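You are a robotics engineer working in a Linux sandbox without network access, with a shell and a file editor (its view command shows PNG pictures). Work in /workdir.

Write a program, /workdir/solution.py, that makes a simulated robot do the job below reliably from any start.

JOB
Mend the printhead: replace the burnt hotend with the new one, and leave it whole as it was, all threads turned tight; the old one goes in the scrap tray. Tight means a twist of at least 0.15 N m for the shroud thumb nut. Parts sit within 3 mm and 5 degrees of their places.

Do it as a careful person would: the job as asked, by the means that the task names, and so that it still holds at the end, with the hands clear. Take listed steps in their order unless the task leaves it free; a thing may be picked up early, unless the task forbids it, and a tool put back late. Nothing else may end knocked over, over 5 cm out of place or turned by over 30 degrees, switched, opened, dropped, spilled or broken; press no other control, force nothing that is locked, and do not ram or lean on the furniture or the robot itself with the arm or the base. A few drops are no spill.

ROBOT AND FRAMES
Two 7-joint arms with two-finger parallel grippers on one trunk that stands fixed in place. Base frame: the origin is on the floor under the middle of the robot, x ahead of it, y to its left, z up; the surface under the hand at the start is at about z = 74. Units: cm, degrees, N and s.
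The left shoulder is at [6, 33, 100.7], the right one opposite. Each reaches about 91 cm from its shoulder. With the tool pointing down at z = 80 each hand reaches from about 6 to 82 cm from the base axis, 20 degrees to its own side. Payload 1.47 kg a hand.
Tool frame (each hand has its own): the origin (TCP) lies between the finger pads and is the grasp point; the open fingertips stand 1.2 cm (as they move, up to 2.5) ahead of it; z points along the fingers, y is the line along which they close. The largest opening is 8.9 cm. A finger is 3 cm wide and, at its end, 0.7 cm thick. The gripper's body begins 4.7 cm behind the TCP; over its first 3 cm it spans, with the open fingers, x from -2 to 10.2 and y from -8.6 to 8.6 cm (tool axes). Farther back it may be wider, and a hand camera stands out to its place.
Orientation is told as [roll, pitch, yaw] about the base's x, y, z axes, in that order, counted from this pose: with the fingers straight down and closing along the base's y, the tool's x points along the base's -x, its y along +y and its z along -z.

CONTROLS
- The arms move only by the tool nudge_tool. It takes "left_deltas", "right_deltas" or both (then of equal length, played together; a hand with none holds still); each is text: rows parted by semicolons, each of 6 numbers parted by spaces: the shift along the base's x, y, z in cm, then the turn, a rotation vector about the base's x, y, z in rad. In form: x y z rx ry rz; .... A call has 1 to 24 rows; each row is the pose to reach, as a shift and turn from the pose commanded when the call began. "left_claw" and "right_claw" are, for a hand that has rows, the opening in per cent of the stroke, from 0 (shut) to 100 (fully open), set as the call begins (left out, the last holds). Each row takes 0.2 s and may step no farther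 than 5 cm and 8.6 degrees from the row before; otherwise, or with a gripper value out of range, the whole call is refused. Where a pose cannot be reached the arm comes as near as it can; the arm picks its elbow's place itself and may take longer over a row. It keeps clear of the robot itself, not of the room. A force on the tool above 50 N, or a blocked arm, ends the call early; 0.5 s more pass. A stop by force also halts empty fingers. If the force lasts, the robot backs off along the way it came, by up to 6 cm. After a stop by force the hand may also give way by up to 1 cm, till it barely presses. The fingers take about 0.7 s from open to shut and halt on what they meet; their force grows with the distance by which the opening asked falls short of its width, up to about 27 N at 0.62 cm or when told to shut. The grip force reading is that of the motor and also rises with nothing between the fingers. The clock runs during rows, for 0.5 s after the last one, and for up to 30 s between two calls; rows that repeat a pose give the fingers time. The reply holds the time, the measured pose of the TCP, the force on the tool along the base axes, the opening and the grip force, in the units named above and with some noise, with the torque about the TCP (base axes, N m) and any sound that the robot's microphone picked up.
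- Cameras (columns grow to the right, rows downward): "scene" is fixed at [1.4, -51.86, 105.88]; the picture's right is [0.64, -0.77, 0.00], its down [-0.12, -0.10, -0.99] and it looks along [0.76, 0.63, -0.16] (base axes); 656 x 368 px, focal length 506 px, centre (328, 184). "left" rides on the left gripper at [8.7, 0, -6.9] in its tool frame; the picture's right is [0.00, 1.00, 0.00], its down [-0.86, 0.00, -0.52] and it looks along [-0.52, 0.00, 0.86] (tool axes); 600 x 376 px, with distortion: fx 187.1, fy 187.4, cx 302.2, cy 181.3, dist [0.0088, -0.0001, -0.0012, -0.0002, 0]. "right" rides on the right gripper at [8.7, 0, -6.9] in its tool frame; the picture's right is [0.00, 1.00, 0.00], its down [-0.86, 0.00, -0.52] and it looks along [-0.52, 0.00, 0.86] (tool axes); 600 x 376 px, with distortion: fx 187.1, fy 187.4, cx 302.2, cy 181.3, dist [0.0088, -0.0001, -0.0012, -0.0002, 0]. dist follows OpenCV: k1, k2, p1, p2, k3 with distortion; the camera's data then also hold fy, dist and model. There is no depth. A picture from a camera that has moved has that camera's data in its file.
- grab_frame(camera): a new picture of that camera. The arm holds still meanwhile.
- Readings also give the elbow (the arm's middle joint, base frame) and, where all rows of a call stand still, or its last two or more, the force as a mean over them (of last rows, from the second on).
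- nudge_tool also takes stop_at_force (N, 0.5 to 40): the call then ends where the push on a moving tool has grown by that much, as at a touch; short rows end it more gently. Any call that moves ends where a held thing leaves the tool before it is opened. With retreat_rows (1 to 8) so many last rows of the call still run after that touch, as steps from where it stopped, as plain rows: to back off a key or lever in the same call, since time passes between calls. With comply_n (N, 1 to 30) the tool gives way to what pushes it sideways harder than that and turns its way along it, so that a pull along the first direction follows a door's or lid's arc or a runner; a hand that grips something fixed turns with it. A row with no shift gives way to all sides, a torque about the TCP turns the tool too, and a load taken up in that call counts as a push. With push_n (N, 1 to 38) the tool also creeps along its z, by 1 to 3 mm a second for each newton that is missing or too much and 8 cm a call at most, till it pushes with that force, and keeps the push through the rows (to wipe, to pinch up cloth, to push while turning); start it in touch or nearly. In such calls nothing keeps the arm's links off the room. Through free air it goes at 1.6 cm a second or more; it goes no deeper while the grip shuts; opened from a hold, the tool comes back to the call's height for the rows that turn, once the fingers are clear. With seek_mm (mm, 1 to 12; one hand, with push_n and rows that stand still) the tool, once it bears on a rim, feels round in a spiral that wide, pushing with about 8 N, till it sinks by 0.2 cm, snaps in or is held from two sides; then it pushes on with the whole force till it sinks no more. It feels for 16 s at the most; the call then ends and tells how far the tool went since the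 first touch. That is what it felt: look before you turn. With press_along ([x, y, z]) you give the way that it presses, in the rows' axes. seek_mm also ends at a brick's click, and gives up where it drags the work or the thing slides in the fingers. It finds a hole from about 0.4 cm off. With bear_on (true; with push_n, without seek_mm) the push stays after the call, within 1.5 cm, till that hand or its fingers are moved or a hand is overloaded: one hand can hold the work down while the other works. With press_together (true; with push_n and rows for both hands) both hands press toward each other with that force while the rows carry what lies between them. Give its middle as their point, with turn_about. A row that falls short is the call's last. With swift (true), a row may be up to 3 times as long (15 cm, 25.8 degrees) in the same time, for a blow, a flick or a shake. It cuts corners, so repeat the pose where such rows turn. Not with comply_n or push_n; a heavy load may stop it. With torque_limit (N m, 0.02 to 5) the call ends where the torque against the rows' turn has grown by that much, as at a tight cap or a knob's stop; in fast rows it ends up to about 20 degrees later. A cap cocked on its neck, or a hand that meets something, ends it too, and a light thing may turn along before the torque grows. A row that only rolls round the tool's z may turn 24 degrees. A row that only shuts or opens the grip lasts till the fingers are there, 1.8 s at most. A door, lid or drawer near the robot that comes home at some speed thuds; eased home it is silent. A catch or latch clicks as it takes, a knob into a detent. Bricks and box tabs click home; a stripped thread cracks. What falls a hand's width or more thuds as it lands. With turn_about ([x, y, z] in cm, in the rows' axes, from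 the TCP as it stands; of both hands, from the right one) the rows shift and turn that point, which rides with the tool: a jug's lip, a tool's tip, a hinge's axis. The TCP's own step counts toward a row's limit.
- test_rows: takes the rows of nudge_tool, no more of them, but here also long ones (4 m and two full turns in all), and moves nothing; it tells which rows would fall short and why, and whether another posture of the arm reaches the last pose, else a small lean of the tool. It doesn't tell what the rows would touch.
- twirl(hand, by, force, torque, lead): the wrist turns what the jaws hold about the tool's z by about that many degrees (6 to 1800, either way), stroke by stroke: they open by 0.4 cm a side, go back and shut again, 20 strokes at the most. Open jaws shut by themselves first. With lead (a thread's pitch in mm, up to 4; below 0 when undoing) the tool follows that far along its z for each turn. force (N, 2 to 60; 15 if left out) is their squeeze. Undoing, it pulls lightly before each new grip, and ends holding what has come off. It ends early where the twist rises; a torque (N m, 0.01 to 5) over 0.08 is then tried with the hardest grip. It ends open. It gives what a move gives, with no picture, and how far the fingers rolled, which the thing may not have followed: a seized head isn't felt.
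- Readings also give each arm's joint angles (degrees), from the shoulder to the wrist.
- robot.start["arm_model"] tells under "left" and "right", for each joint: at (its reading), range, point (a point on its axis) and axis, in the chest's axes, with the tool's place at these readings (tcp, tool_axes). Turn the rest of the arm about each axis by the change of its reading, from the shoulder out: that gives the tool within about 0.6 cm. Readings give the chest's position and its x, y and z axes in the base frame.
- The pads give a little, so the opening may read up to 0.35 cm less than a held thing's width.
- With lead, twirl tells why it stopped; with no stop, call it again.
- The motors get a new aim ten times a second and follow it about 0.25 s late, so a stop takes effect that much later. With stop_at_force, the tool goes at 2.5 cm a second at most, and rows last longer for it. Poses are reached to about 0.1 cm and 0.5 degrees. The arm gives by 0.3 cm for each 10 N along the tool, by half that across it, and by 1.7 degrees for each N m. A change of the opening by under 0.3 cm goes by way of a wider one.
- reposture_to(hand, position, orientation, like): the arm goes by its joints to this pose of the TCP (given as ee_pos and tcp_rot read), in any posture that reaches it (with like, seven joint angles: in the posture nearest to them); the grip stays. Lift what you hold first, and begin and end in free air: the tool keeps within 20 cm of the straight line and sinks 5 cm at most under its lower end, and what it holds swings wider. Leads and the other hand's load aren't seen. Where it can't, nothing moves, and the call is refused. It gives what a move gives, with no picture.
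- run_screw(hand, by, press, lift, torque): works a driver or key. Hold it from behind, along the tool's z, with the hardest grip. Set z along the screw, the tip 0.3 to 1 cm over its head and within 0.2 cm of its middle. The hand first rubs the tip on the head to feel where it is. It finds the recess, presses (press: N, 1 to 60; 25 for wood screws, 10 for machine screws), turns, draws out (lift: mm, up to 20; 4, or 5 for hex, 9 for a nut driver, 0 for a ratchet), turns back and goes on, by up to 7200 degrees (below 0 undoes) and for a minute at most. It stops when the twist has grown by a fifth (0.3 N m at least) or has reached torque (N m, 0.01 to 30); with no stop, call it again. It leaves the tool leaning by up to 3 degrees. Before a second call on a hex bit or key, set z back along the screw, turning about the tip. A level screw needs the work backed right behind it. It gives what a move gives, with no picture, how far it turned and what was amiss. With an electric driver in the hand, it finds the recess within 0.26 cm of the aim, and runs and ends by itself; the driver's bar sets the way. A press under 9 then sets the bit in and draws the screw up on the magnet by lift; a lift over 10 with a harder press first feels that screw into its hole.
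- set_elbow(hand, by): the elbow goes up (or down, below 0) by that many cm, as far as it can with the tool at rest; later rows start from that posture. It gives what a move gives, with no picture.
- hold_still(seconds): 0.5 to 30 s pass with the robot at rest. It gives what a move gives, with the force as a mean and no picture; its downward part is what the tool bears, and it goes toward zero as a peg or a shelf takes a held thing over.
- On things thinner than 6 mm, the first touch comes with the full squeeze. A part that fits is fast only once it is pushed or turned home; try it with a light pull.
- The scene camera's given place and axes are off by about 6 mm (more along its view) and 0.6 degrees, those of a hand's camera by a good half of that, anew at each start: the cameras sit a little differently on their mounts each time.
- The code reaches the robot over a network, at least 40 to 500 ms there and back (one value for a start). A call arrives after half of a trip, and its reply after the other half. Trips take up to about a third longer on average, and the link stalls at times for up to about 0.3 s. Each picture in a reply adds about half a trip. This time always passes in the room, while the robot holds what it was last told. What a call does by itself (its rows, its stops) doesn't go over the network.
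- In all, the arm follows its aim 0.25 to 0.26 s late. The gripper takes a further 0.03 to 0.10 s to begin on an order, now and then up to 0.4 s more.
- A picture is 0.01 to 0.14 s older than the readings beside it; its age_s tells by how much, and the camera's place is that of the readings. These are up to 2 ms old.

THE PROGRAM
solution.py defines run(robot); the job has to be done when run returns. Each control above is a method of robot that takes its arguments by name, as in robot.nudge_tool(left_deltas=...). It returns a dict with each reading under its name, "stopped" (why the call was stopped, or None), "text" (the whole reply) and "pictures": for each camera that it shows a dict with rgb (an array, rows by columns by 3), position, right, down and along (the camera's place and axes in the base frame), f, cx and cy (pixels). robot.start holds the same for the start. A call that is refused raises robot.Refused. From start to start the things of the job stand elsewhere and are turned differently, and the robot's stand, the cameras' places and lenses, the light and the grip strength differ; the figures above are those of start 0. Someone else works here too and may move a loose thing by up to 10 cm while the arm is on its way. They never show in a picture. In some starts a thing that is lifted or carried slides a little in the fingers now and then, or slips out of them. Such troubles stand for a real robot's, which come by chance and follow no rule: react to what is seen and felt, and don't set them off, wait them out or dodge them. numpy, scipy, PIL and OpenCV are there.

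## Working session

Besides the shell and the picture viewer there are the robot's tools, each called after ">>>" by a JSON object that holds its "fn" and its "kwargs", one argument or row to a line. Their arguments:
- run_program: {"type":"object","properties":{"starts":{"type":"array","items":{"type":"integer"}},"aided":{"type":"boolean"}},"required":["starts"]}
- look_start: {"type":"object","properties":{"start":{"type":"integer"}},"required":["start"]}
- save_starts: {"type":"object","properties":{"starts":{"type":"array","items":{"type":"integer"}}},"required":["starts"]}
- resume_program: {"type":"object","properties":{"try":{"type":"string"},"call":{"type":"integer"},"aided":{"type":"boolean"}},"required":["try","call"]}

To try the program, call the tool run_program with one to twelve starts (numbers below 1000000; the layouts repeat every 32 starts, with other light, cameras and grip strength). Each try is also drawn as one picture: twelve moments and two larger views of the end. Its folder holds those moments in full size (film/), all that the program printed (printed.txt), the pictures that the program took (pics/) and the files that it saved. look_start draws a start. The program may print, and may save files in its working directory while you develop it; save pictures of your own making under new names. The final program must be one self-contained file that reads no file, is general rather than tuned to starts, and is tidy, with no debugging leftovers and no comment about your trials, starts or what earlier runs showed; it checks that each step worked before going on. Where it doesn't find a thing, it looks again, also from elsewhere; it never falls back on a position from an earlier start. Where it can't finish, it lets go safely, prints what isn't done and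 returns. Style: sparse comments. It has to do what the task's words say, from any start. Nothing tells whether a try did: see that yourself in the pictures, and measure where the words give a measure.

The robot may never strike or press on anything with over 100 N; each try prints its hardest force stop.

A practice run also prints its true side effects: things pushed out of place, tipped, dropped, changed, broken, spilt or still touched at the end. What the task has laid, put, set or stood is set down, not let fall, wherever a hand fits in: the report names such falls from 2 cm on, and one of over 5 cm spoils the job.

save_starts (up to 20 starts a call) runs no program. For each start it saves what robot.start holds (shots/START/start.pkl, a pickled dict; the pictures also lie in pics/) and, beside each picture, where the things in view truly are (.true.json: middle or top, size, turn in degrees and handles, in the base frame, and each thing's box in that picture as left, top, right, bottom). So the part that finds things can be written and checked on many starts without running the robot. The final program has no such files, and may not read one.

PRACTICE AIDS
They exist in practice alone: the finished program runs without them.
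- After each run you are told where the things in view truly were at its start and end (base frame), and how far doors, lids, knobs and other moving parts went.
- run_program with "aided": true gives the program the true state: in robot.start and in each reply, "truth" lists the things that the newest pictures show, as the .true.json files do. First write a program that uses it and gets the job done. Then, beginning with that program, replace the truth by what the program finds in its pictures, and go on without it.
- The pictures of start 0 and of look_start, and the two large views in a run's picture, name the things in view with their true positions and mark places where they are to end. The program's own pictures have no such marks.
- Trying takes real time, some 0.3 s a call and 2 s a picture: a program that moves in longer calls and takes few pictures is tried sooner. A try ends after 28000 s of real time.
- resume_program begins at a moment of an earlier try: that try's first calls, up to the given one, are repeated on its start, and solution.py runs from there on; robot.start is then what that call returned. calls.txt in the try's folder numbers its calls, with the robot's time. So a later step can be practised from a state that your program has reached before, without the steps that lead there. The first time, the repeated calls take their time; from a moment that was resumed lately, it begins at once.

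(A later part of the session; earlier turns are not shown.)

>>> {"fn": "run_program", "kwargs": {
  "starts": [132,133,135,137,139,140,142,143,144,145,146,147],
  "aided": true
}}

```text
start 132: the program crashed; ended at 2 s after 1 calls; force stops 0; side effects: none; picture: runs/031_start132/film.png
truly, at the start (base frame, cm): new hotend middle [57.9, -6.4, 75.1], turned 38.0 degrees; fan shroud middle [71.5, 15.5, 79.1], turned -90.0 degrees; shroud thumb nut middle [71.5, 20.3, 80.4], turned -90.0 degrees; shroud thumb nut middle [71.5, 10.7, 80.4], turned -90.0 degrees; burnt hotend middle [71.2, 15.5, 78.0], turned -90.0 degrees; scrap top [73.2, -10.2, 74.4], turned -78.0 degrees; scrap tray middle [73.2, -10.2, 75.4], turned -78.0 degrees
truly, at the end (base frame, cm): new hotend middle [57.9, -6.4, 75.1], turned 38.0 degrees; fan shroud middle [71.5, 15.5, 79.1], turned -90.0 degrees; shroud thumb nut middle [71.5, 20.3, 80.4], turned -90.0 degrees; shroud thumb nut middle [71.5, 10.7, 80.4], turned -90.0 degrees; burnt hotend middle [71.2, 15.5, 78.0], turned -90.0 degrees; scrap top [73.2, -10.2, 74.4], turned -78.0 degrees; scrap tray middle [73.2, -10.2, 75.4], turned -78.0 degrees; stepper driver module middle [49.2, 65.0, 75.9], turned -90.0 degrees
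Traceback (most recent call last):
  File "solution.py", line 1542, in run
    try:_run(robot)
        ~~~~^^^^^^^
  File "solution.py", line 1457, in run
    job.attempt(*steps[0][1:])
    ~~~~~~~~~~~^^^^^^^^^^^^^^^
  File "solution.py", line 1536, in _attempt2
    return _attempt(self,step,*a)
  File "solution.py", line 1427, in attempt
    return step(*arguments)
  File "solution.py", line 1504, in g
    t=_tm.process_time();r=f(self,*a,**k);_log('     ==',name,'cpu %.1f'%(_tm.process_time()-t),fmt(self,a,r) if fmt else '');return r
                           ~^^^^^^^^^^^^^
  File "solution.py", line 1209, in survey
    hand.square_up()
    ~~~~~~~~~~~~~~^^
  File "solution.py", line 510, in square_up
    self.call("reposture_to", hand=self.name, position=self.home.p.tolist(),
    ~~~~~~~~~^^^^^^^^^^^^^^^^^^^^^^^^^^^^^^^^^^^^^^^^^^^^^^^^^^^^^^^^^^^^^^^
  File "solution.py", line 1483, in _call2
    _log('%4d %6.1f %s %s'%(_N[0],r['time'],self.name[0],control[:5]),n,_ps(self.pose),'w',self.width,'F',_r(r.get(self.name+'_ft_force'),1),'J7',self.read('joint angles')[6],'J',_r(self.read('joint angles')[:3],0),{a.replace('stop_at_','').replace(self.name+'_',''):round(float(b),2) for a,b in ex.items()} or '',r.get('fingers rolled','') if control=='twirl' else '',(r['stopped'] or '')[-150:][:100])
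                                                                                                                                                                                                                                                                                 ~~~~~^^^
TypeError: float() argument must be a string or a real number, not 'list'

start 133: the program crashed; ended at 2 s after 1 calls; force stops 0; side effects: none; picture: runs/031_start133/film.png
truly, at the start (base frame, cm): new hotend middle [59.5, -8.5, 75.1], turned 30.0 degrees; fan shroud middle [71.5, 15.5, 79.1], turned -90.0 degrees; shroud thumb nut middle [71.5, 20.3, 80.4], turned -90.0 degrees; shroud thumb nut middle [71.5, 10.7, 80.4], turned -90.0 degrees; burnt hotend middle [71.2, 15.5, 78.0], turned -90.0 degrees; scrap top [71.1, -1.8, 74.4], turned 107.0 degrees; scrap tray middle [71.1, -1.8, 75.4], turned 107.0 degrees
truly, at the end (base frame, cm): new hotend middle [59.5, -8.5, 75.1], turned 30.0 degrees; fan shroud middle [71.5, 15.5, 79.1], turned -90.0 degrees; shroud thumb nut middle [71.5, 20.3, 80.4], turned -90.0 degrees; shroud thumb nut middle [71.5, 10.7, 80.4], turned -90.0 degrees; burnt hotend middle [71.2, 15.5, 78.0], turned -90.0 degrees; scrap top [71.1, -1.8, 74.4], turned 107.0 degrees; scrap tray middle [71.1, -1.8, 75.4], turned 107.0 degrees; stepper driver module middle [49.2, 65.0, 75.9], turned -90.0 degrees
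Traceback (most recent call last):
  File "solution.py", line 1542, in run
    try:_run(robot)
        ~~~~^^^^^^^
  File "solution.py", line 1457, in run
    job.attempt(*steps[0][1:])
    ~~~~~~~~~~~^^^^^^^^^^^^^^^
  File "solution.py", line 1536, in _attempt2
    return _attempt(self,step,*a)
  File "solution.py", line 1427, in attempt
    return step(*arguments)
  File "solution.py", line 1504, in g
    t=_tm.process_time();r=f(self,*a,**k);_log('     ==',name,'cpu %.1f'%(_tm.process_time()-t),fmt(self,a,r) if fmt else '');return r
                           ~^^^^^^^^^^^^^
  File "solution.py", line 1209, in survey
    hand.square_up()
    ~~~~~~~~~~~~~~^^
  File "solution.py", line 510, in square_up
    self.call("reposture_to", hand=self.name, position=self.home.p.tolist(),
    ~~~~~~~~~^^^^^^^^^^^^^^^^^^^^^^^^^^^^^^^^^^^^^^^^^^^^^^^^^^^^^^^^^^^^^^^
  File "solution.py", line 1483, in _call2
    _log('%4d %6.1f %s %s'%(_N[0],r['time'],self.name[0],control[:5]),n,_ps(self.pose),'w',self.width,'F',_r(r.get(self.name+'_ft_force'),1),'J7',self.read('joint angles')[6],'J',_r(self.read('joint angles')[:3],0),{a.replace('stop_at_','').replace(self.name+'_',''):round(float(b),2) for a,b in ex.items()} or '',r.get('fingers rolled','') if control=='twirl' else '',(r['stopped'] or '')[-150:][:100])
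                                                                                                                                                                                                                                                                                 ~~~~~^^^
TypeError: float() argument must be a string or a real number, not 'list'

start 135: the program crashed; ended at 2 s after 1 calls; force stops 0; side effects: none; picture: runs/031_start135/film.png
truly, at the start (base frame, cm): new hotend middle [61.9, -16.8, 75.1], turned -42.0 degrees; fan shroud middle [66.5, 10.5, 79.1], turned -90.0 degrees; shroud thumb nut middle [66.5, 15.3, 80.4], turned -90.0 degrees; shroud thumb nut middle [66.5, 5.7, 80.4], turned -90.0 degrees; burnt hotend middle [66.2, 10.5, 78.0], turned -90.0 degrees; scrap top [79.2, -12.8, 74.4], turned -107.0 degrees
truly, at the end (base frame, cm): new hotend middle [61.9, -16.8, 75.1], turned -42.0 degrees; fan shroud middle [66.5, 10.5, 79.1], turned -90.0 degrees; shroud thumb nut middle [66.5, 15.3, 80.4], turned -90.0 degrees; shroud thumb nut middle [66.5, 5.7, 80.4], turned -90.0 degrees; burnt hotend middle [66.2, 10.5, 78.0], turned -90.0 degrees; scrap top [79.2, -12.8, 74.4], turned -107.0 degrees; stepper driver module middle [44.2, 60.0, 75.9], turned -90.0 degrees; stepper driver module middle [48.4, 60.0, 75.9], turned 90.0 degrees; flat fuse middle [52.6, 60.0, 75.7], turned -90.0 degrees; stepper driver module middle [44.2, 64.5, 75.9], turned 90.0 degrees; stepper driver module middle [48.4, 64.5, 75.9], turned -90.0 degrees
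Traceback (most recent call last):
  File "solution.py", line 1542, in run
    try:_run(robot)
        ~~~~^^^^^^^
  File "solution.py", line 1457, in run
    job.attempt(*steps[0][1:])
    ~~~~~~~~~~~^^^^^^^^^^^^^^^
  File "solution.py", line 1536, in _attempt2
    return _attempt(self,step,*a)
  File "solution.py", line 1427, in attempt
    return step(*arguments)
  File "solution.py", line 1504, in g
    t=_tm.process_time();r=f(self,*a,**k);_log('     ==',name,'cpu %.1f'%(_tm.process_time()-t),fmt(self,a,r) if fmt else '');return r
                           ~^^^^^^^^^^^^^
  File "solution.py", line 1209, in survey
    hand.square_up()
    ~~~~~~~~~~~~~~^^
  File "solution.py", line 510, in square_up
    self.call("reposture_to", hand=self.name, position=self.home.p.tolist(),
    ~~~~~~~~~^^^^^^^^^^^^^^^^^^^^^^^^^^^^^^^^^^^^^^^^^^^^^^^^^^^^^^^^^^^^^^^
  File "solution.py", line 1483, in _call2
    _log('%4d %6.1f %s %s'%(_N[0],r['time'],self.name[0],control[:5]),n,_ps(self.pose),'w',self.width,'F',_r(r.get(self.name+'_ft_force'),1),'J7',self.read('joint angles')[6],'J',_r(self.read('joint angles')[:3],0),{a.replace('stop_at_','').replace(self.name+'_',''):round(float(b),2) for a,b in ex.items()} or '',r.get('fingers rolled','') if control=='twirl' else '',(r['stopped'] or '')[-150:][:100])
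                                                                                                                                                                                                                                                                                 ~~~~~^^^
TypeError: float() argument must be a string or a real number, not 'list'

start 137: the program crashed; ended at 2 s after 1 calls; force stops 0; side effects: none; picture: runs/031_start137/film.png
truly, at the start (base frame, cm): new hotend middle [60.5, -6.0, 75.1], turned 22.0 degrees; fan shroud middle [66.5, 5.5, 79.1], turned -90.0 degrees; shroud thumb nut middle [66.5, 10.3, 80.4], turned -90.0 degrees; shroud thumb nut middle [66.5, 0.7, 80.4], turned -90.0 degrees; burnt hotend middle [66.2, 5.5, 78.0], turned -90.0 degrees; scrap top [60.9, -23.3, 74.4], turned -28.0 degrees; scrap tray middle [60.9, -23.3, 75.4], turned -28.0 degrees; stepper driver module middle [44.2, 55.0, 75.9], turned -90.0 degrees; stepper driver module middle [48.4, 55.0, 75.9], turned 90.0 degrees
truly, at the end (base frame, cm): new hotend middle [60.5, -6.0, 75.1], turned 22.0 degrees; fan shroud middle [66.5, 5.5, 79.1], turned -90.0 degrees; shroud thumb nut middle [66.5, 10.3, 80.4], turned -90.0 degrees; shroud thumb nut middle [66.5, 0.7, 80.4], turned -90.0 degrees; burnt hotend middle [66.2, 5.5, 78.0], turned -90.0 degrees; scrap top [60.9, -23.3, 74.4], turned -28.0 degrees; stepper driver module middle [44.2, 55.0, 75.9], turned -90.0 degrees; stepper driver module middle [48.4, 55.0, 75.9], turned 90.0 degrees; flat fuse middle [52.6, 55.0, 75.7], turned -90.0 degrees; stepper driver module middle [44.2, 59.5, 75.9], turned 90.0 degrees; stepper driver module middle [48.4, 59.5,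 75.9], turned -90.0 degrees; bed relay middle [52.6, 59.5, 76.0], turned -90.0 degrees; stepper driver module middle [44.2, 64.0, 75.9], turned -90.0 degrees; terminal plug middle [56.8, 59.5, 75.8], turned -90.0 degrees; flat fuse middle [48.4, 64.0, 75.7], turned -90.0 degrees; scrap tray middle [60.9, -23.3, 75.4], turned -28.0 degrees
Traceback (most recent call last):
  File "solution.py", line 1542, in run
    try:_run(robot)
        ~~~~^^^^^^^
  File "solution.py", line 1457, in run
    job.attempt(*steps[0][1:])
    ~~~~~~~~~~~^^^^^^^^^^^^^^^
  File "solution.py", line 1536, in _attempt2
    return _attempt(self,step,*a)
  File "solution.py", line 1427, in attempt
    return step(*arguments)
  File "solution.py", line 1504, in g
    t=_tm.process_time();r=f(self,*a,**k);_log('     ==',name,'cpu %.1f'%(_tm.process_time()-t),fmt(self,a,r) if fmt else '');return r
                           ~^^^^^^^^^^^^^
  File "solution.py", line 1209, in survey
    hand.square_up()
    ~~~~~~~~~~~~~~^^
  File "solution.py", line 510, in square_up
    self.call("reposture_to", hand=self.name, position=self.home.p.tolist(),
    ~~~~~~~~~^^^^^^^^^^^^^^^^^^^^^^^^^^^^^^^^^^^^^^^^^^^^^^^^^^^^^^^^^^^^^^^
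  File "solution.py", line 1483, in _call2
    _log('%4d %6.1f %s %s'%(_N[0],r['time'],self.name[0],control[:5]),n,_ps(self.pose),'w',self.width,'F',_r(r.get(self.name+'_ft_force'),1),'J7',self.read('joint angles')[6],'J',_r(self.read('joint angles')[:3],0),{a.replace('stop_at_','').replace(self.name+'_',''):round(float(b),2) for a,b in ex.items()} or '',r.get('fingers rolled','') if control=='twirl' else '',(r['stopped'] or '')[-150:][:100])
                                                                                                                                                                                                                                                                                 ~~~~~^^^
TypeError: float() argument must be a string or a real number, not 'list'

start 139: the program crashed; ended at 2 s after 1 calls; force stops 0; side effects: none; picture: runs/031_start139/film.png
truly, at the start (base frame, cm): new hotend middle [61.5, -15.3, 75.1], turned 1.0 degrees; fan shroud middle [66.5, 10.5, 79.1], turned -90.0 degrees; shroud thumb nut middle [66.5, 15.3, 80.4], turned -90.0 degrees; shroud thumb nut middle [66.5, 5.7, 80.4], turned -90.0 degrees; burnt hotend middle [66.2, 10.5, 78.0], turned -90.0 degrees; scrap top [79.9, -9.9, 74.4], turned -120.0 degrees; scrap tray middle [79.9, -9.9, 75.4], turned -120.0 degrees
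truly, at the end (base frame, cm): new hotend middle [61.5, -15.3, 75.1], turned 1.0 degrees; fan shroud middle [66.5, 10.5, 79.1], turned -90.0 degrees; shroud thumb nut middle [66.5, 15.3, 80.4], turned -90.0 degrees; shroud thumb nut middle [66.5, 5.7, 80.4], turned -90.0 degrees; burnt hotend middle [66.2, 10.5, 78.0], turned -90.0 degrees; scrap top [79.9, -9.9, 74.4], turned -120.0 degrees; stepper driver module middle [44.2, 60.0, 75.9], turned -90.0 degrees; stepper driver module middle [48.4, 60.0, 75.9], turned 90.0 degrees; flat fuse middle [52.6, 60.0, 75.7], turned -90.0 degrees; stepper driver module middle [44.2, 64.5, 75.9], turned 90.0 degrees; stepper driver module middle [48.4, 64.5, 75.9], turned -90.0 degrees; scrap tray middle [79.9, -9.9, 75.4], turned -120.0 degrees; bed relay middle [52.6, 64.5, 76.0], turned -90.0 degrees
Traceback (most recent call last):
  File "solution.py", line 1542, in run
    try:_run(robot)
        ~~~~^^^^^^^
  File "solution.py", line 1457, in run
    job.attempt(*steps[0][1:])
    ~~~~~~~~~~~^^^^^^^^^^^^^^^
  File "solution.py", line 1536, in _attempt2
    return _attempt(self,step,*a)
  File "solution.py", line 1427, in attempt
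    return step(*arguments)
  File "solution.py", line 1504, in g
    t=_tm.process_time();r=f(self,*a,**k);_log('     ==',name,'cpu %.1f'%(_tm.process_time()-t),fmt(self,a,r) if fmt else '');return r
                           ~^^^^^^^^^^^^^
  File "solution.py", line 1209, in survey
    hand.square_up()
    ~~~~~~~~~~~~~~^^
  File "solution.py", line 510, in square_up
    self.call("reposture_to", hand=self.name, position=self.home.p.tolist(),
    ~~~~~~~~~^^^^^^^^^^^^^^^^^^^^^^^^^^^^^^^^^^^^^^^^^^^^^^^^^^^^^^^^^^^^^^^
  File "solution.py", line 1483, in _call2
    _log('%4d %6.1f %s %s'%(_N[0],r['time'],self.name[0],control[:5]),n,_ps(self.pose),'w',self.width,'F',_r(r.get(self.name+'_ft_force'),1),'J7',self.read('joint angles')[6],'J',_r(self.read('joint angles')[:3],0),{a.replace('stop_at_','').replace(self.name+'_',''):round(float(b),2) for a,b in ex.items()} or '',r.get('fingers rolled','') if control=='twirl' else '',(r['stopped'] or '')[-150:][:100])
                                                                                                                                                                                                                                                                                 ~~~~~^^^
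TypeError: float() argument must be a string or a real number, not 'list'

start 140: the program crashed; ended at 3 s after 1 calls; force stops 0; side effects: none; picture: runs/031_start140/film.png
truly, at the start (base frame, cm): new hotend middle [61.0, 24.5, 75.1], turned -146.0 degrees; fan shroud middle [66.5, 10.5, 79.1], turned -90.0 degrees; shroud thumb nut middle [66.5, 15.3, 80.4], turned -90.0 degrees; shroud thumb nut middle [66.5, 5.7, 80.4], turned -90.0 degrees; burnt hotend middle [66.2, 10.5, 78.0], turned -90.0 degrees; scrap top [61.5, -8.0, 74.4], turned 170.0 degrees; scrap tray middle [61.5, -8.0, 75.4], turned 170.0 degrees
truly, at the end (base frame, cm): new hotend middle [61.0, 24.5, 75.1], turned -146.0 degrees; fan shroud middle [66.5, 10.5, 79.1], turned -90.0 degrees; shroud thumb nut middle [66.5, 15.3, 80.4], turned -90.0 degrees; shroud thumb nut middle [66.5, 5.7, 80.4], turned -90.0 degrees; burnt hotend middle [66.2, 10.5, 78.0], turned -90.0 degrees; scrap top [61.5, -8.0, 74.4], turned 170.0 degrees; scrap tray middle [61.5, -8.0, 75.4], turned 170.0 degrees; stepper driver module middle [44.2, 60.0, 75.9], turned -90.0 degrees; stepper driver module middle [48.4, 60.0, 75.9], turned 90.0 degrees; flat fuse middle [52.6, 60.0, 75.7], turned -90.0 degrees; stepper driver module middle [44.2, 64.5, 75.9], turned 90.0 degrees; stepper driver module middle [48.4, 64.5, 75.9], turned -90.0 degrees
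Traceback (most recent call last):
  File "solution.py", line 1542, in run
    try:_run(robot)
        ~~~~^^^^^^^
  File "solution.py", line 1457, in run
    job.attempt(*steps[0][1:])
    ~~~~~~~~~~~^^^^^^^^^^^^^^^
  File "solution.py", line 1536, in _attempt2
    return _attempt(self,step,*a)
  File "solution.py", line 1427, in attempt
    return step(*arguments)
  File "solution.py", line 1504, in g
    t=_tm.process_time();r=f(self,*a,**k);_log('     ==',name,'cpu %.1f'%(_tm.process_time()-t),fmt(self,a,r) if fmt else '');return r
                           ~^^^^^^^^^^^^^
  File "solution.py", line 1209, in survey
    hand.square_up()
    ~~~~~~~~~~~~~~^^
  File "solution.py", line 510, in square_up
    self.call("reposture_to", hand=self.name, position=self.home.p.tolist(),
    ~~~~~~~~~^^^^^^^^^^^^^^^^^^^^^^^^^^^^^^^^^^^^^^^^^^^^^^^^^^^^^^^^^^^^^^^
  File "solution.py", line 1483, in _call2
    _log('%4d %6.1f %s %s'%(_N[0],r['time'],self.name[0],control[:5]),n,_ps(self.pose),'w',self.width,'F',_r(r.get(self.name+'_ft_force'),1),'J7',self.read('joint angles')[6],'J',_r(self.read('joint angles')[:3],0),{a.replace('stop_at_','').replace(self.name+'_',''):round(float(b),2) for a,b in ex.items()} or '',r.get('fingers rolled','') if control=='twirl' else '',(r['stopped'] or '')[-150:][:100])
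                                                                                                                                                                                                                                                                                 ~~~~~^^^
TypeError: float() argument must be a string or a real number, not 'list'

start 142: the program crashed; ended at 3 s after 1 calls; force stops 0; side effects: none; picture: runs/031_start142/film.png
truly, at the start (base frame, cm): new hotend middle [63.8, 24.8, 75.1], turned -160.0 degrees; fan shroud middle [66.5, 10.5, 79.1], turned -90.0 degrees; shroud thumb nut middle [66.5, 15.3, 80.4], turned -90.0 degrees; shroud thumb nut middle [66.5, 5.7, 80.4], turned -90.0 degrees; burnt hotend middle [66.2, 10.5, 78.0], turned -90.0 degrees; scrap top [65.6, -16.7, 74.4], turned -158.0 degrees; scrap tray middle [65.6, -16.7, 75.4], turned -158.0 degrees
truly, at the end (base frame, cm): new hotend middle [63.8, 24.8, 75.1], turned -160.0 degrees; fan shroud middle [66.5, 10.5, 79.1], turned -90.0 degrees; shroud thumb nut middle [66.5, 15.3, 80.4], turned -90.0 degrees; shroud thumb nut middle [66.5, 5.7, 80.4], turned -90.0 degrees; burnt hotend middle [66.2, 10.5, 78.0], turned -90.0 degrees; scrap top [65.6, -16.7, 74.4], turned -158.0 degrees; stepper driver module middle [44.2, 60.0, 75.9], turned -90.0 degrees; stepper driver module middle [48.4, 60.0, 75.9], turned 90.0 degrees; flat fuse middle [52.6, 60.0, 75.7], turned -90.0 degrees; scrap tray middle [65.6, -16.7, 75.4], turned -158.0 degrees; stepper driver module middle [44.2, 64.5, 75.9], turned 90.0 degrees; stepper driver module middle [48.4, 64.5, 75.9], turned -90.0 degrees
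Traceback (most recent call last):
  File "solution.py", line 1542, in run
    try:_run(robot)
        ~~~~^^^^^^^
  File "solution.py", line 1457, in run
    job.attempt(*steps[0][1:])
    ~~~~~~~~~~~^^^^^^^^^^^^^^^
  File "solution.py", line 1536, in _attempt2
    return _attempt(self,step,*a)
  File "solution.py", line 1427, in attempt
    return step(*arguments)
  File "solution.py", line 1504, in g
    t=_tm.process_time();r=f(self,*a,**k);_log('     ==',name,'cpu %.1f'%(_tm.process_time()-t),fmt(self,a,r) if fmt else '');return r
                           ~^^^^^^^^^^^^^
  File "solution.py", line 1209, in survey
    hand.square_up()
    ~~~~~~~~~~~~~~^^
  File "solution.py", line 510, in square_up
    self.call("reposture_to", hand=self.name, position=self.home.p.tolist(),
    ~~~~~~~~~^^^^^^^^^^^^^^^^^^^^^^^^^^^^^^^^^^^^^^^^^^^^^^^^^^^^^^^^^^^^^^^
  File "solution.py", line 1483, in _call2
    _log('%4d %6.1f %s %s'%(_N[0],r['time'],self.name[0],control[:5]),n,_ps(self.pose),'w',self.width,'F',_r(r.get(self.name+'_ft_force'),1),'J7',self.read('joint angles')[6],'J',_r(self.read('joint angles')[:3],0),{a.replace('stop_at_','').replace(self.name+'_',''):round(float(b),2) for a,b in ex.items()} or '',r.get('fingers rolled','') if control=='twirl' else '',(r['stopped'] or '')[-150:][:100])
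                                                                                                                                                                                                                                                                                 ~~~~~^^^
TypeError: float() argument must be a string or a real number, not 'list'

start 143: the program crashed; ended at 2 s after 1 calls; force stops 0; side effects: none; picture: runs/031_start143/film.png
truly, at the start (base frame, cm): new hotend middle [52.8, -1.4, 75.1], turned 108.0 degrees; fan shroud middle [66.5, 5.5, 79.1], turned -90.0 degrees; shroud thumb nut middle [66.5, 10.3, 80.4], turned -90.0 degrees; shroud thumb nut middle [66.5, 0.7, 80.4], turned -90.0 degrees; burnt hotend middle [66.2, 5.5, 78.0], turned -90.0 degrees; scrap top [64.4, -13.8, 74.4], turned -81.0 degrees; scrap tray middle [64.4, -13.8, 75.4], turned -81.0 degrees
truly, at the end (base frame, cm): new hotend middle [52.8, -1.4, 75.1], turned 108.0 degrees; fan shroud middle [66.5, 5.5, 79.1], turned -90.0 degrees; shroud thumb nut middle [66.5, 10.3, 80.4], turned -90.0 degrees; shroud thumb nut middle [66.5, 0.7, 80.4], turned -90.0 degrees; burnt hotend middle [66.2, 5.5, 78.0], turned -90.0 degrees; scrap top [64.4, -13.8, 74.4], turned -81.0 degrees; stepper driver module middle [44.2, 55.0, 75.9], turned -90.0 degrees; stepper driver module middle [48.4, 55.0, 75.9], turned 90.0 degrees; flat fuse middle [52.6, 55.0, 75.7], turned -90.0 degrees; stepper driver module middle [44.2, 59.5, 75.9], turned 90.0 degrees; scrap tray middle [64.4, -13.8, 75.4], turned -81.0 degrees; stepper driver module middle [48.4, 59.5, 75.9], turned -90.0 degrees; bed relay middle [52.6, 59.5, 76.0], turned -90.0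 degrees; stepper driver module middle [44.2, 64.0, 75.9], turned -90.0 degrees; terminal plug middle [56.8, 59.5, 75.8], turned -90.0 degrees; flat fuse middle [48.4, 64.0, 75.7], turned -90.0 degrees
Traceback (most recent call last):
  File "solution.py", line 1542, in run
    try:_run(robot)
        ~~~~^^^^^^^
  File "solution.py", line 1457, in run
    job.attempt(*steps[0][1:])
    ~~~~~~~~~~~^^^^^^^^^^^^^^^
  File "solution.py", line 1536, in _attempt2
    return _attempt(self,step,*a)
  File "solution.py", line 1427, in attempt
    return step(*arguments)
  File "solution.py", line 1504, in g
    t=_tm.process_time();r=f(self,*a,**k);_log('     ==',name,'cpu %.1f'%(_tm.process_time()-t),fmt(self,a,r) if fmt else '');return r
                           ~^^^^^^^^^^^^^
  File "solution.py", line 1209, in survey
    hand.square_up()
    ~~~~~~~~~~~~~~^^
  File "solution.py", line 510, in square_up
    self.call("reposture_to", hand=self.name, position=self.home.p.tolist(),
    ~~~~~~~~~^^^^^^^^^^^^^^^^^^^^^^^^^^^^^^^^^^^^^^^^^^^^^^^^^^^^^^^^^^^^^^^
  File "solution.py", line 1483, in _call2
    _log('%4d %6.1f %s %s'%(_N[0],r['time'],self.name[0],control[:5]),n,_ps(self.pose),'w',self.width,'F',_r(r.get(self.name+'_ft_force'),1),'J7',self.read('joint angles')[6],'J',_r(self.read('joint angles')[:3],0),{a.replace('stop_at_','').replace(self.name+'_',''):round(float(b),2) for a,b in ex.items()} or '',r.get('fingers rolled','') if control=='twirl' else '',(r['stopped'] or '')[-150:][:100])
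                                                                                                                                                                                                                                                                                 ~~~~~^^^
TypeError: float() argument must be a string or a real number, not 'list'

start 144: the program crashed; ended at 2 s after 1 calls; force stops 0; side effects: none; picture: runs/031_start144/film.png
truly, at the start (base frame, cm): new hotend middle [57.4, 27.3, 75.1], turned -114.0 degrees; fan shroud middle [66.5, 15.5, 79.1], turned -90.0 degrees; shroud thumb nut middle [66.5, 20.3, 80.4], turned -90.0 degrees; shroud thumb nut middle [66.5, 10.7, 80.4], turned -90.0 degrees; burnt hotend middle [66.2, 15.5, 78.0], turned -90.0 degrees; scrap top [57.6, -7.9, 74.4], turned 114.0 degrees; scrap tray middle [57.6, -7.9, 75.4], turned 114.0 degrees
truly, at the end (base frame, cm): new hotend middle [57.4, 27.3, 75.1], turned -114.0 degrees; fan shroud middle [66.5, 15.5, 79.1], turned -90.0 degrees; shroud thumb nut middle [66.5, 20.3, 80.4], turned -90.0 degrees; shroud thumb nut middle [66.5, 10.7, 80.4], turned -90.0 degrees; burnt hotend middle [66.2, 15.5, 78.0], turned -90.0 degrees; scrap top [57.6, -7.9, 74.4], turned 114.0 degrees; scrap tray middle [57.6, -7.9, 75.4], turned 114.0 degrees; stepper driver module middle [44.2, 65.0, 75.9], turned -90.0 degrees; stepper driver module middle [48.4, 65.0, 75.9], turned 90.0 degrees
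Traceback (most recent call last):
  File "solution.py", line 1542, in run
    try:_run(robot)
        ~~~~^^^^^^^
  File "solution.py", line 1457, in run
    job.attempt(*steps[0][1:])
    ~~~~~~~~~~~^^^^^^^^^^^^^^^
  File "solution.py", line 1536, in _attempt2
    return _attempt(self,step,*a)
  File "solution.py", line 1427, in attempt
    return step(*arguments)
  File "solution.py", line 1504, in g
    t=_tm.process_time();r=f(self,*a,**k);_log('     ==',name,'cpu %.1f'%(_tm.process_time()-t),fmt(self,a,r) if fmt else '');return r
                           ~^^^^^^^^^^^^^
  File "solution.py", line 1209, in survey
    hand.square_up()
    ~~~~~~~~~~~~~~^^
  File "solution.py", line 510, in square_up
    self.call("reposture_to", hand=self.name, position=self.home.p.tolist(),
    ~~~~~~~~~^^^^^^^^^^^^^^^^^^^^^^^^^^^^^^^^^^^^^^^^^^^^^^^^^^^^^^^^^^^^^^^
  File "solution.py", line 1483, in _call2
    _log('%4d %6.1f %s %s'%(_N[0],r['time'],self.name[0],control[:5]),n,_ps(self.pose),'w',self.width,'F',_r(r.get(self.name+'_ft_force'),1),'J7',self.read('joint angles')[6],'J',_r(self.read('joint angles')[:3],0),{a.replace('stop_at_','').replace(self.name+'_',''):round(float(b),2) for a,b in ex.items()} or '',r.get('fingers rolled','') if control=='twirl' else '',(r['stopped'] or '')[-150:][:100])
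                                                                                                                                                                                                                                                                                 ~~~~~^^^
TypeError: float() argument must be a string or a real number, not 'list'

start 145: the program crashed; ended at 1 s after 1 calls; force stops 0; side effects: none; picture: runs/031_start145/film.png
truly, at the start (base frame, cm): new hotend middle [57.0, -3.5, 75.1], turned 41.0 degrees; fan shroud middle [66.5, 0.5, 79.1], turned -90.0 degrees; shroud thumb nut middle [66.5, 5.3, 80.4], turned -90.0 degrees; shroud thumb nut middle [66.5, -4.3, 80.4], turned -90.0 degrees; burnt hotend middle [66.2, 0.5, 78.0], turned -90.0 degrees; scrap top [62.1, -18.3, 74.4], turned -40.0 degrees; scrap tray middle [62.1, -18.3, 75.4], turned -40.0 degrees; stepper driver module middle [44.2, 50.0, 75.9], turned -90.0 degrees; stepper driver module middle [48.4, 50.0, 75.9], turned 90.0 degrees; flat fuse middle [52.6, 50.0, 75.7], turned -90.0 degrees
truly, at the end (base frame, cm): new hotend middle [57.0, -3.5, 75.1], turned 41.0 degrees; fan shroud middle [66.5, 0.5, 79.1], turned -90.0 degrees; shroud thumb nut middle [66.5, 5.3, 80.4], turned -90.0 degrees; shroud thumb nut middle [66.5, -4.3, 80.4], turned -90.0 degrees; burnt hotend middle [66.2, 0.5, 78.0], turned -90.0 degrees; scrap top [62.1, -18.3, 74.4], turned -40.0 degrees; stepper driver module middle [44.2, 50.0, 75.9], turned -90.0 degrees; stepper driver module middle [48.4, 50.0, 75.9], turned 90.0 degrees; stepper driver module middle [44.2, 54.5, 75.9], turned 90.0 degrees; scrap tray middle [62.1, -18.3, 75.4], turned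 -40.0 degrees; flat fuse middle [52.6, 50.0, 75.7], turned -90.0 degrees; stepper driver module middle [48.4, 54.5, 75.9], turned -90.0 degrees; bed relay middle [52.6, 54.5, 76.0], turned -90.0 degrees; stepper driver module middle [44.2, 59.0, 75.9], turned -90.0 degrees; flat fuse middle [48.4, 59.0, 75.7], turned -90.0 degrees; terminal plug middle [56.8, 54.5, 75.8], turned -90.0 degrees
Traceback (most recent call last):
  File "solution.py", line 1542, in run
    try:_run(robot)
        ~~~~^^^^^^^
  File "solution.py", line 1457, in run
    job.attempt(*steps[0][1:])
    ~~~~~~~~~~~^^^^^^^^^^^^^^^
  File "solution.py", line 1536, in _attempt2
    return _attempt(self,step,*a)
  File "solution.py", line 1427, in attempt
    return step(*arguments)
  File "solution.py", line 1504, in g
    t=_tm.process_time();r=f(self,*a,**k);_log('     ==',name,'cpu %.1f'%(_tm.process_time()-t),fmt(self,a,r) if fmt else '');return r
                           ~^^^^^^^^^^^^^
  File "solution.py", line 1209, in survey
    hand.square_up()
    ~~~~~~~~~~~~~~^^
  File "solution.py", line 510, in square_up
    self.call("reposture_to", hand=self.name, position=self.home.p.tolist(),
    ~~~~~~~~~^^^^^^^^^^^^^^^^^^^^^^^^^^^^^^^^^^^^^^^^^^^^^^^^^^^^^^^^^^^^^^^
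  File "solution.py", line 1483, in _call2
    _log('%4d %6.1f %s %s'%(_N[0],r['time'],self.name[0],control[:5]),n,_ps(self.pose),'w',self.width,'F',_r(r.get(self.name+'_ft_force'),1),'J7',self.read('joint angles')[6],'J',_r(self.read('joint angles')[:3],0),{a.replace('stop_at_','').replace(self.name+'_',''):round(float(b),2) for a,b in ex.items()} or '',r.get('fingers rolled','') if control=='twirl' else '',(r['stopped'] or '')[-150:][:100])
                                                                                                                                                                                                                                                                                 ~~~~~^^^
TypeError: float() argument must be a string or a real number, not 'list'

start 146: the program crashed; ended at 1 s after 1 calls; force stops 0; side effects: none; picture: runs/031_start146/film.png
truly, at the start (base frame, cm): new hotend middle [58.6, -18.0, 75.1], turned -102.0 degrees; fan shroud middle [66.5, 0.5, 79.1], turned -90.0 degrees; shroud thumb nut middle [66.5, 5.3, 80.4], turned -90.0 degrees; shroud thumb nut middle [66.5, -4.3, 80.4], turned -90.0 degrees; burnt hotend middle [66.2, 0.5, 78.0], turned -90.0 degrees; scrap top [71.0, -18.9, 74.4], turned -88.0 degrees; scrap tray middle [71.0, -18.9, 75.4], turned -88.0 degrees; stepper driver module middle [44.2, 50.0, 75.9], turned -90.0 degrees; stepper driver module middle [48.4, 50.0, 75.9], turned 90.0 degrees; flat fuse middle [52.6, 50.0, 75.7], turned -90.0 degrees
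truly, at the end (base frame, cm): new hotend middle [58.6, -18.0, 75.1], turned -102.0 degrees; fan shroud middle [66.5, 0.5, 79.1], turned -90.0 degrees; shroud thumb nut middle [66.5, 5.3, 80.4], turned -90.0 degrees; shroud thumb nut middle [66.5, -4.3, 80.4], turned -90.0 degrees; burnt hotend middle [66.2, 0.5, 78.0], turned -90.0 degrees; scrap top [71.0, -18.9, 74.4], turned -88.0 degrees; stepper driver module middle [44.2, 50.0, 75.9], turned -90.0 degrees; stepper driver module middle [48.4, 50.0, 75.9], turned 90.0 degrees; stepper driver module middle [44.2, 54.5, 75.9], turned 90.0 degrees; flat fuse middle [52.6, 50.0, 75.7], turned -90.0 degrees; stepper driver module middle [48.4, 54.5, 75.9], turned -90.0 degrees; scrap tray middle [71.0, -18.9, 75.4], turned -88.0 degrees; bed relay middle [52.6, 54.5, 76.0], turned -90.0 degrees; stepper driver module middle [44.2, 59.0, 75.9], turned -90.0 degrees; flat fuse middle [48.4, 59.0, 75.7], turned -90.0 degrees; terminal plug middle [56.8, 54.5, 75.8], turned -90.0 degrees
Traceback (most recent call last):
  File "solution.py", line 1542, in run
    try:_run(robot)
        ~~~~^^^^^^^
  File "solution.py", line 1457, in run
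    job.attempt(*steps[0][1:])
    ~~~~~~~~~~~^^^^^^^^^^^^^^^
  File "solution.py", line 1536, in _attempt2
    return _attempt(self,step,*a)
  File "solution.py", line 1427, in attempt
    return step(*arguments)
  File "solution.py", line 1504, in g
    t=_tm.process_time();r=f(self,*a,**k);_log('     ==',name,'cpu %.1f'%(_tm.process_time()-t),fmt(self,a,r) if fmt else '');return r
                           ~^^^^^^^^^^^^^
  File "solution.py", line 1209, in survey
    hand.square_up()
    ~~~~~~~~~~~~~~^^
  File "solution.py", line 510, in square_up
    self.call("reposture_to", hand=self.name, position=self.home.p.tolist(),
    ~~~~~~~~~^^^^^^^^^^^^^^^^^^^^^^^^^^^^^^^^^^^^^^^^^^^^^^^^^^^^^^^^^^^^^^^
  File "solution.py", line 1483, in _call2
    _log('%4d %6.1f %s %s'%(_N[0],r['time'],self.name[0],control[:5]),n,_ps(self.pose),'w',self.width,'F',_r(r.get(self.name+'_ft_force'),1),'J7',self.read('joint angles')[6],'J',_r(self.read('joint angles')[:3],0),{a.replace('stop_at_','').replace(self.name+'_',''):round(float(b),2) for a,b in ex.items()} or '',r.get('fingers rolled','') if control=='twirl' else '',(r['stopped'] or '')[-150:][:100])
                                                                                                                                                                                                                                                                                 ~~~~~^^^
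TypeError: float() argument must be a string or a real number, not 'list'

start 147: the program crashed; ended at 2 s after 1 calls; force stops 0; side effects: none; picture: runs/031_start147/film.png
truly, at the start (base frame, cm): new hotend middle [52.0, 9.5, 75.1], turned 144.0 degrees; fan shroud middle [66.5, 10.5, 79.1], turned -90.0 degrees; shroud thumb nut middle [66.5, 15.3, 80.4], turned -90.0 degrees; shroud thumb nut middle [66.5, 5.7, 80.4], turned -90.0 degrees; burnt hotend middle [66.2, 10.5, 78.0], turned -90.0 degrees; scrap top [61.9, -14.5, 74.4], turned -69.0 degrees; scrap tray middle [61.9, -14.5, 75.4], turned -69.0 degrees
truly, at the end (base frame, cm): new hotend middle [52.0, 9.5, 75.1], turned 144.0 degrees; fan shroud middle [66.5, 10.5, 79.1], turned -90.0 degrees; shroud thumb nut middle [66.5, 15.3, 80.4], turned -90.0 degrees; shroud thumb nut middle [66.5, 5.7, 80.4], turned -90.0 degrees; burnt hotend middle [66.2, 10.5, 78.0], turned -90.0 degrees; scrap top [61.9, -14.5, 74.4], turned -69.0 degrees; scrap tray middle [61.9, -14.5, 75.4], turned -69.0 degrees; stepper driver module middle [44.2, 60.0, 75.9], turned -90.0 degrees; stepper driver module middle [48.4, 60.0, 75.9], turned 90.0 degrees; flat fuse middle [52.6, 60.0, 75.7], turned -90.0 degrees; stepper driver module middle [44.2, 64.5, 75.9], turned 90.0 degrees; stepper driver module middle [48.4, 64.5, 75.9], turned -90.0 degrees
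Traceback (most recent call last):
  File "solution.py", line 1542, in run
    try:_run(robot)
        ~~~~^^^^^^^
  File "solution.py", line 1457, in run
    job.attempt(*steps[0][1:])
    ~~~~~~~~~~~^^^^^^^^^^^^^^^
  File "solution.py", line 1536, in _attempt2
    return _attempt(self,step,*a)
  File "solution.py", line 1427, in attempt
    return step(*arguments)
  File "solution.py", line 1504, in g
    t=_tm.process_time();r=f(self,*a,**k);_log('     ==',name,'cpu %.1f'%(_tm.process_time()-t),fmt(self,a,r) if fmt else '');return r
                           ~^^^^^^^^^^^^^
  File "solution.py", line 1209, in survey
    hand.square_up()
    ~~~~~~~~~~~~~~^^
  File "solution.py", line 510, in square_up
    self.call("reposture_to", hand=self.name, position=self.home.p.tolist(),
    ~~~~~~~~~^^^^^^^^^^^^^^^^^^^^^^^^^^^^^^^^^^^^^^^^^^^^^^^^^^^^^^^^^^^^^^^
  File "solution.py", line 1483, in _call2
    _log('%4d %6.1f %s %s'%(_N[0],r['time'],self.name[0],control[:5]),n,_ps(self.pose),'w',self.width,'F',_r(r.get(self.name+'_ft_force'),1),'J7',self.read('joint angles')[6],'J',_r(self.read('joint angles')[:3],0),{a.replace('stop_at_','').replace(self.name+'_',''):round(float(b),2) for a,b in ex.items()} or '',r.get('fingers rolled','') if control=='twirl' else '',(r['stopped'] or '')[-150:][:100])
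                                                                                                                                                                                                                                                                                 ~~~~~^^^
TypeError: float() argument must be a string or a real number, not 'list'
```

```bash
cd /workdir && cat hooks.py && cat build.py && wc -l src/*.py
```

```text
# ======== development hooks (never in the final program)
import pickle as _pk, time as _tm, traceback as _tb, functools as _ft
_N=[0];_JOB=[None];_LOGF=[None]
def _log(*a):
    with open('log.txt','a') as f: f.write(' '.join(map(str,a))+'\n')
_print=print
def print(*a):
    _print('[%d]'%_N[0],*a);_log('PRINT',*a)
def _r(a,n=2): return np.round(np.asarray(a,float),n).tolist()
def _ps(P): 
    y,t=yaw_and_tilt(P.R if P.R[2,2]<0 else P.R@TOOL_DOWN);t=turn('z',-y)@t;return '%s y%.1f t%s'%(_r(P.p),y,_r(np.degrees(t[:2]),1))
_call=Hand.call
def _call2(self,control,**k):
    _N[0]+=1
    try: return _call(self,control,**k)
    finally:
        r=self.readings;ex={a:b for a,b in k.items() if not a.endswith('deltas') and a!='hand'}
        n=len(k.get(self.name+'_deltas','').split(';'))
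        _log('%4d %6.1f %s %s'%(_N[0],r['time'],self.name[0],control[:5]),n,_ps(self.pose),'w',self.width,'F',_r(r.get(self.name+'_ft_force'),1),'J7',self.read('joint angles')[6],'J',_r(self.read('joint angles')[:3],0),{a.replace('stop_at_','').replace(self.name+'_',''):round(float(b),2) for a,b in ex.items()} or '',r.get('fingers rolled','') if control=='twirl' else '',(r['stopped'] or '')[-150:][:100])
Hand.call=_call2
def _look(self):
    _N[0]+=1
    f=self.robot.grab_frame(camera=self.name);p=f['pictures'][self.name]
    _pk.dump(dict(pic=p,mount=self.mount.copy(),width=self.width,truth=f.get('truth'),tool=tuple(self.pose),hold=self.part and tuple(self.hold)),open('v%04d.pkl'%_N[0],'wb'))
    _log('%4d look'%_N[0],self.name)
    for t in f.get('truth') or []:
        if 'centre' in t and np.linalg.norm(np.array(t['centre'])-self.pose.p)<(9.5 if self.width<8 else 16) and self.pose.p[2]<92:
            _log('        truth',t['name'],t['centre'],t['yaw'],t.get('tilt'),t.get('foot_top_z'),'in tool',_r(self.pose.local(t['centre'])))
    return View(p,self.mount,self.width)
Hand.look=_look
_fit=fit
def fit(shape,views,start,spread,*a,**k):
    P,s=_fit(shape,views,start,spread,*a,**k)
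    if k.get('blurs')==(3,):return P,s
    _log('        fit',shape.colours[0],_ps(P),'moved',_r(P.p-start.p),'score %.2f'%s);return P,s
def _wrap(cls,name,fmt=None):
    f=getattr(cls,name)
    @_ft.wraps(f)
    def g(self,*a,**k):
        t=_tm.process_time();r=f(self,*a,**k);_log('     ==',name,'cpu %.1f'%(_tm.process_time()-t),fmt(self,a,r) if fmt else '');return r
    setattr(cls,name,g)
_wrap(Handling,'plan',lambda s,a,r:(a[0].name,r[0].hand.name,'cost %.1f'%r[0].cost,r[0].grip[2:],'to',_ps(r[1]),r[2]))
_wrap(Job,'seen_hold',lambda s,a,r:_r(r.p))
_wrap(Scene,'recognise',lambda s,a,r:r and (_r(r.p),'x',_r(r.R[:,0]),'z',_r(r.R[:,2])))
_wrap(Scene,'search',lambda s,a,r:r and _ps(r))
_take=Handling.take
def _take2(self,part,pick):
    _log('     == take',part.name,pick.hand.name,pick.grip[2:],'cost %.1f'%pick.cost);return _take(self,part,pick)
Handling.take=_take2
_wrap(Job,'nut_gap',lambda s,a,r:r)
_wrap(Job,'calibrate',lambda s,a,r:(_ps(s.scene.head),_r(s.main.mount,3)))
_wrap(Job,'survey',lambda s,a,r:(_ps(s.scene.card),s.scene.card_width,[p.pose and _ps(p.pose) for p in (s.scene.tray,s.scene.new)]))
def _state(job):
    sc=job.scene;tp=lambda P:None if P is None else tuple(P);al=sc.parts+[sc.tray]
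    return dict(head=tp(sc.head),card=tp(sc.card),cw=sc.card_width,spots=sc.open_spots,main=job.hands.index(job.main),
        parts=[(tp(p.pose),p.seated,p.missing) for p in al],hands=[(h.mount.copy(),h.part and al.index(h.part),tp(h.hold)) for h in job.hands])
def _restore(job,d):
    sc=job.scene;tp=lambda P:None if P is None else Pose(*P);al=sc.parts+[sc.tray]
    sc.place_head(tp(d['head']));sc.card=tp(d['card']);sc.card_width=d['cw'];sc.open_spots=d['spots']
    for p,(a,b,c) in zip(al,d['parts']):p.pose,p.seated,p.missing=tp(a),b,c
    for h,(m,i,H) in zip(job.hands,d['hands']):h.mount[:]=m;h.part=None if i is None else al[i];h.grip=h.part and h.part.grips[0];h.hold=tp(H)
_attempt=Job.attempt;_STEP=[0]
def _attempt2(self,step,*a):
    _STEP[0]+=1
    if RESUME:
        if _STEP[0]<RESUME['step']: return
        if _STEP[0]==RESUME['step']:
            _restore(self,RESUME['state']);_N[0]=RESUME['n']-1;self.main.call('hold_still',seconds=0.5)
    if _STEP[0]>STOP_AFTER or _STEP[0] in SKIP: return
    _log('STEP',_STEP[0],step.__name__,'after call',_N[0],'real %.0f'%(_tm.time()-_T0))
    _pk.dump(dict(step=_STEP[0],n=_N[0],state=_state(self)),open('step%d.pkl'%_STEP[0],'wb'))
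    return _attempt(self,step,*a)
Job.attempt=_attempt2
_T0=_tm.time()
_run=run
def run(robot):
    if 'truth' in robot.start:_pk.dump(robot.start['truth'],open('truth.pkl','wb'))
    try:_run(robot)
    except Exception: _log(_tb.format_exc());raise
    _log('END real %.0f'%(_tm.time()-_T0))
_wrap(Scene,'find_fins',lambda s,a,r:(round(float(r[0]),3),_ps(r[1])))
"""build.py final | dev [stop=N] [skip=a,b] [resume=runs/X/stepN.pkl]"""
import sys,glob,pickle,base64
s=''.join(open(f).read() for f in sorted(glob.glob('src/*.py')))
if sys.argv[1]!='final':
    o=dict(a.split('=') for a in sys.argv[2:])
    s+=open('hooks.py').read()+'STOP_AFTER=%s\nSKIP=[%s]\n'%(o.get('stop',99),o.get('skip',''))
    if 'resume' in o:
        b=open(o['resume'],'rb').read();print('resume at call',pickle.loads(b)['n'])
        s+='import base64\nRESUME=_pk.loads(base64.b64decode(%r))\n'%base64.b64encode(b)
    else:s+='RESUME=None\n'
    if 'extra' in o:s+=open(o['extra']).read()
open('solution.py','w').write(s);compile(s,'solution.py','exec');print(len(s.splitlines()),'lines')
  108 src/a_head.py
  153 src/b_view.py
  121 src/c_fit.py
  167 src/d_hand.py
  284 src/e_scene.py
  367 src/f_handling.py
  262 src/g_job.py
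 1462 total
```

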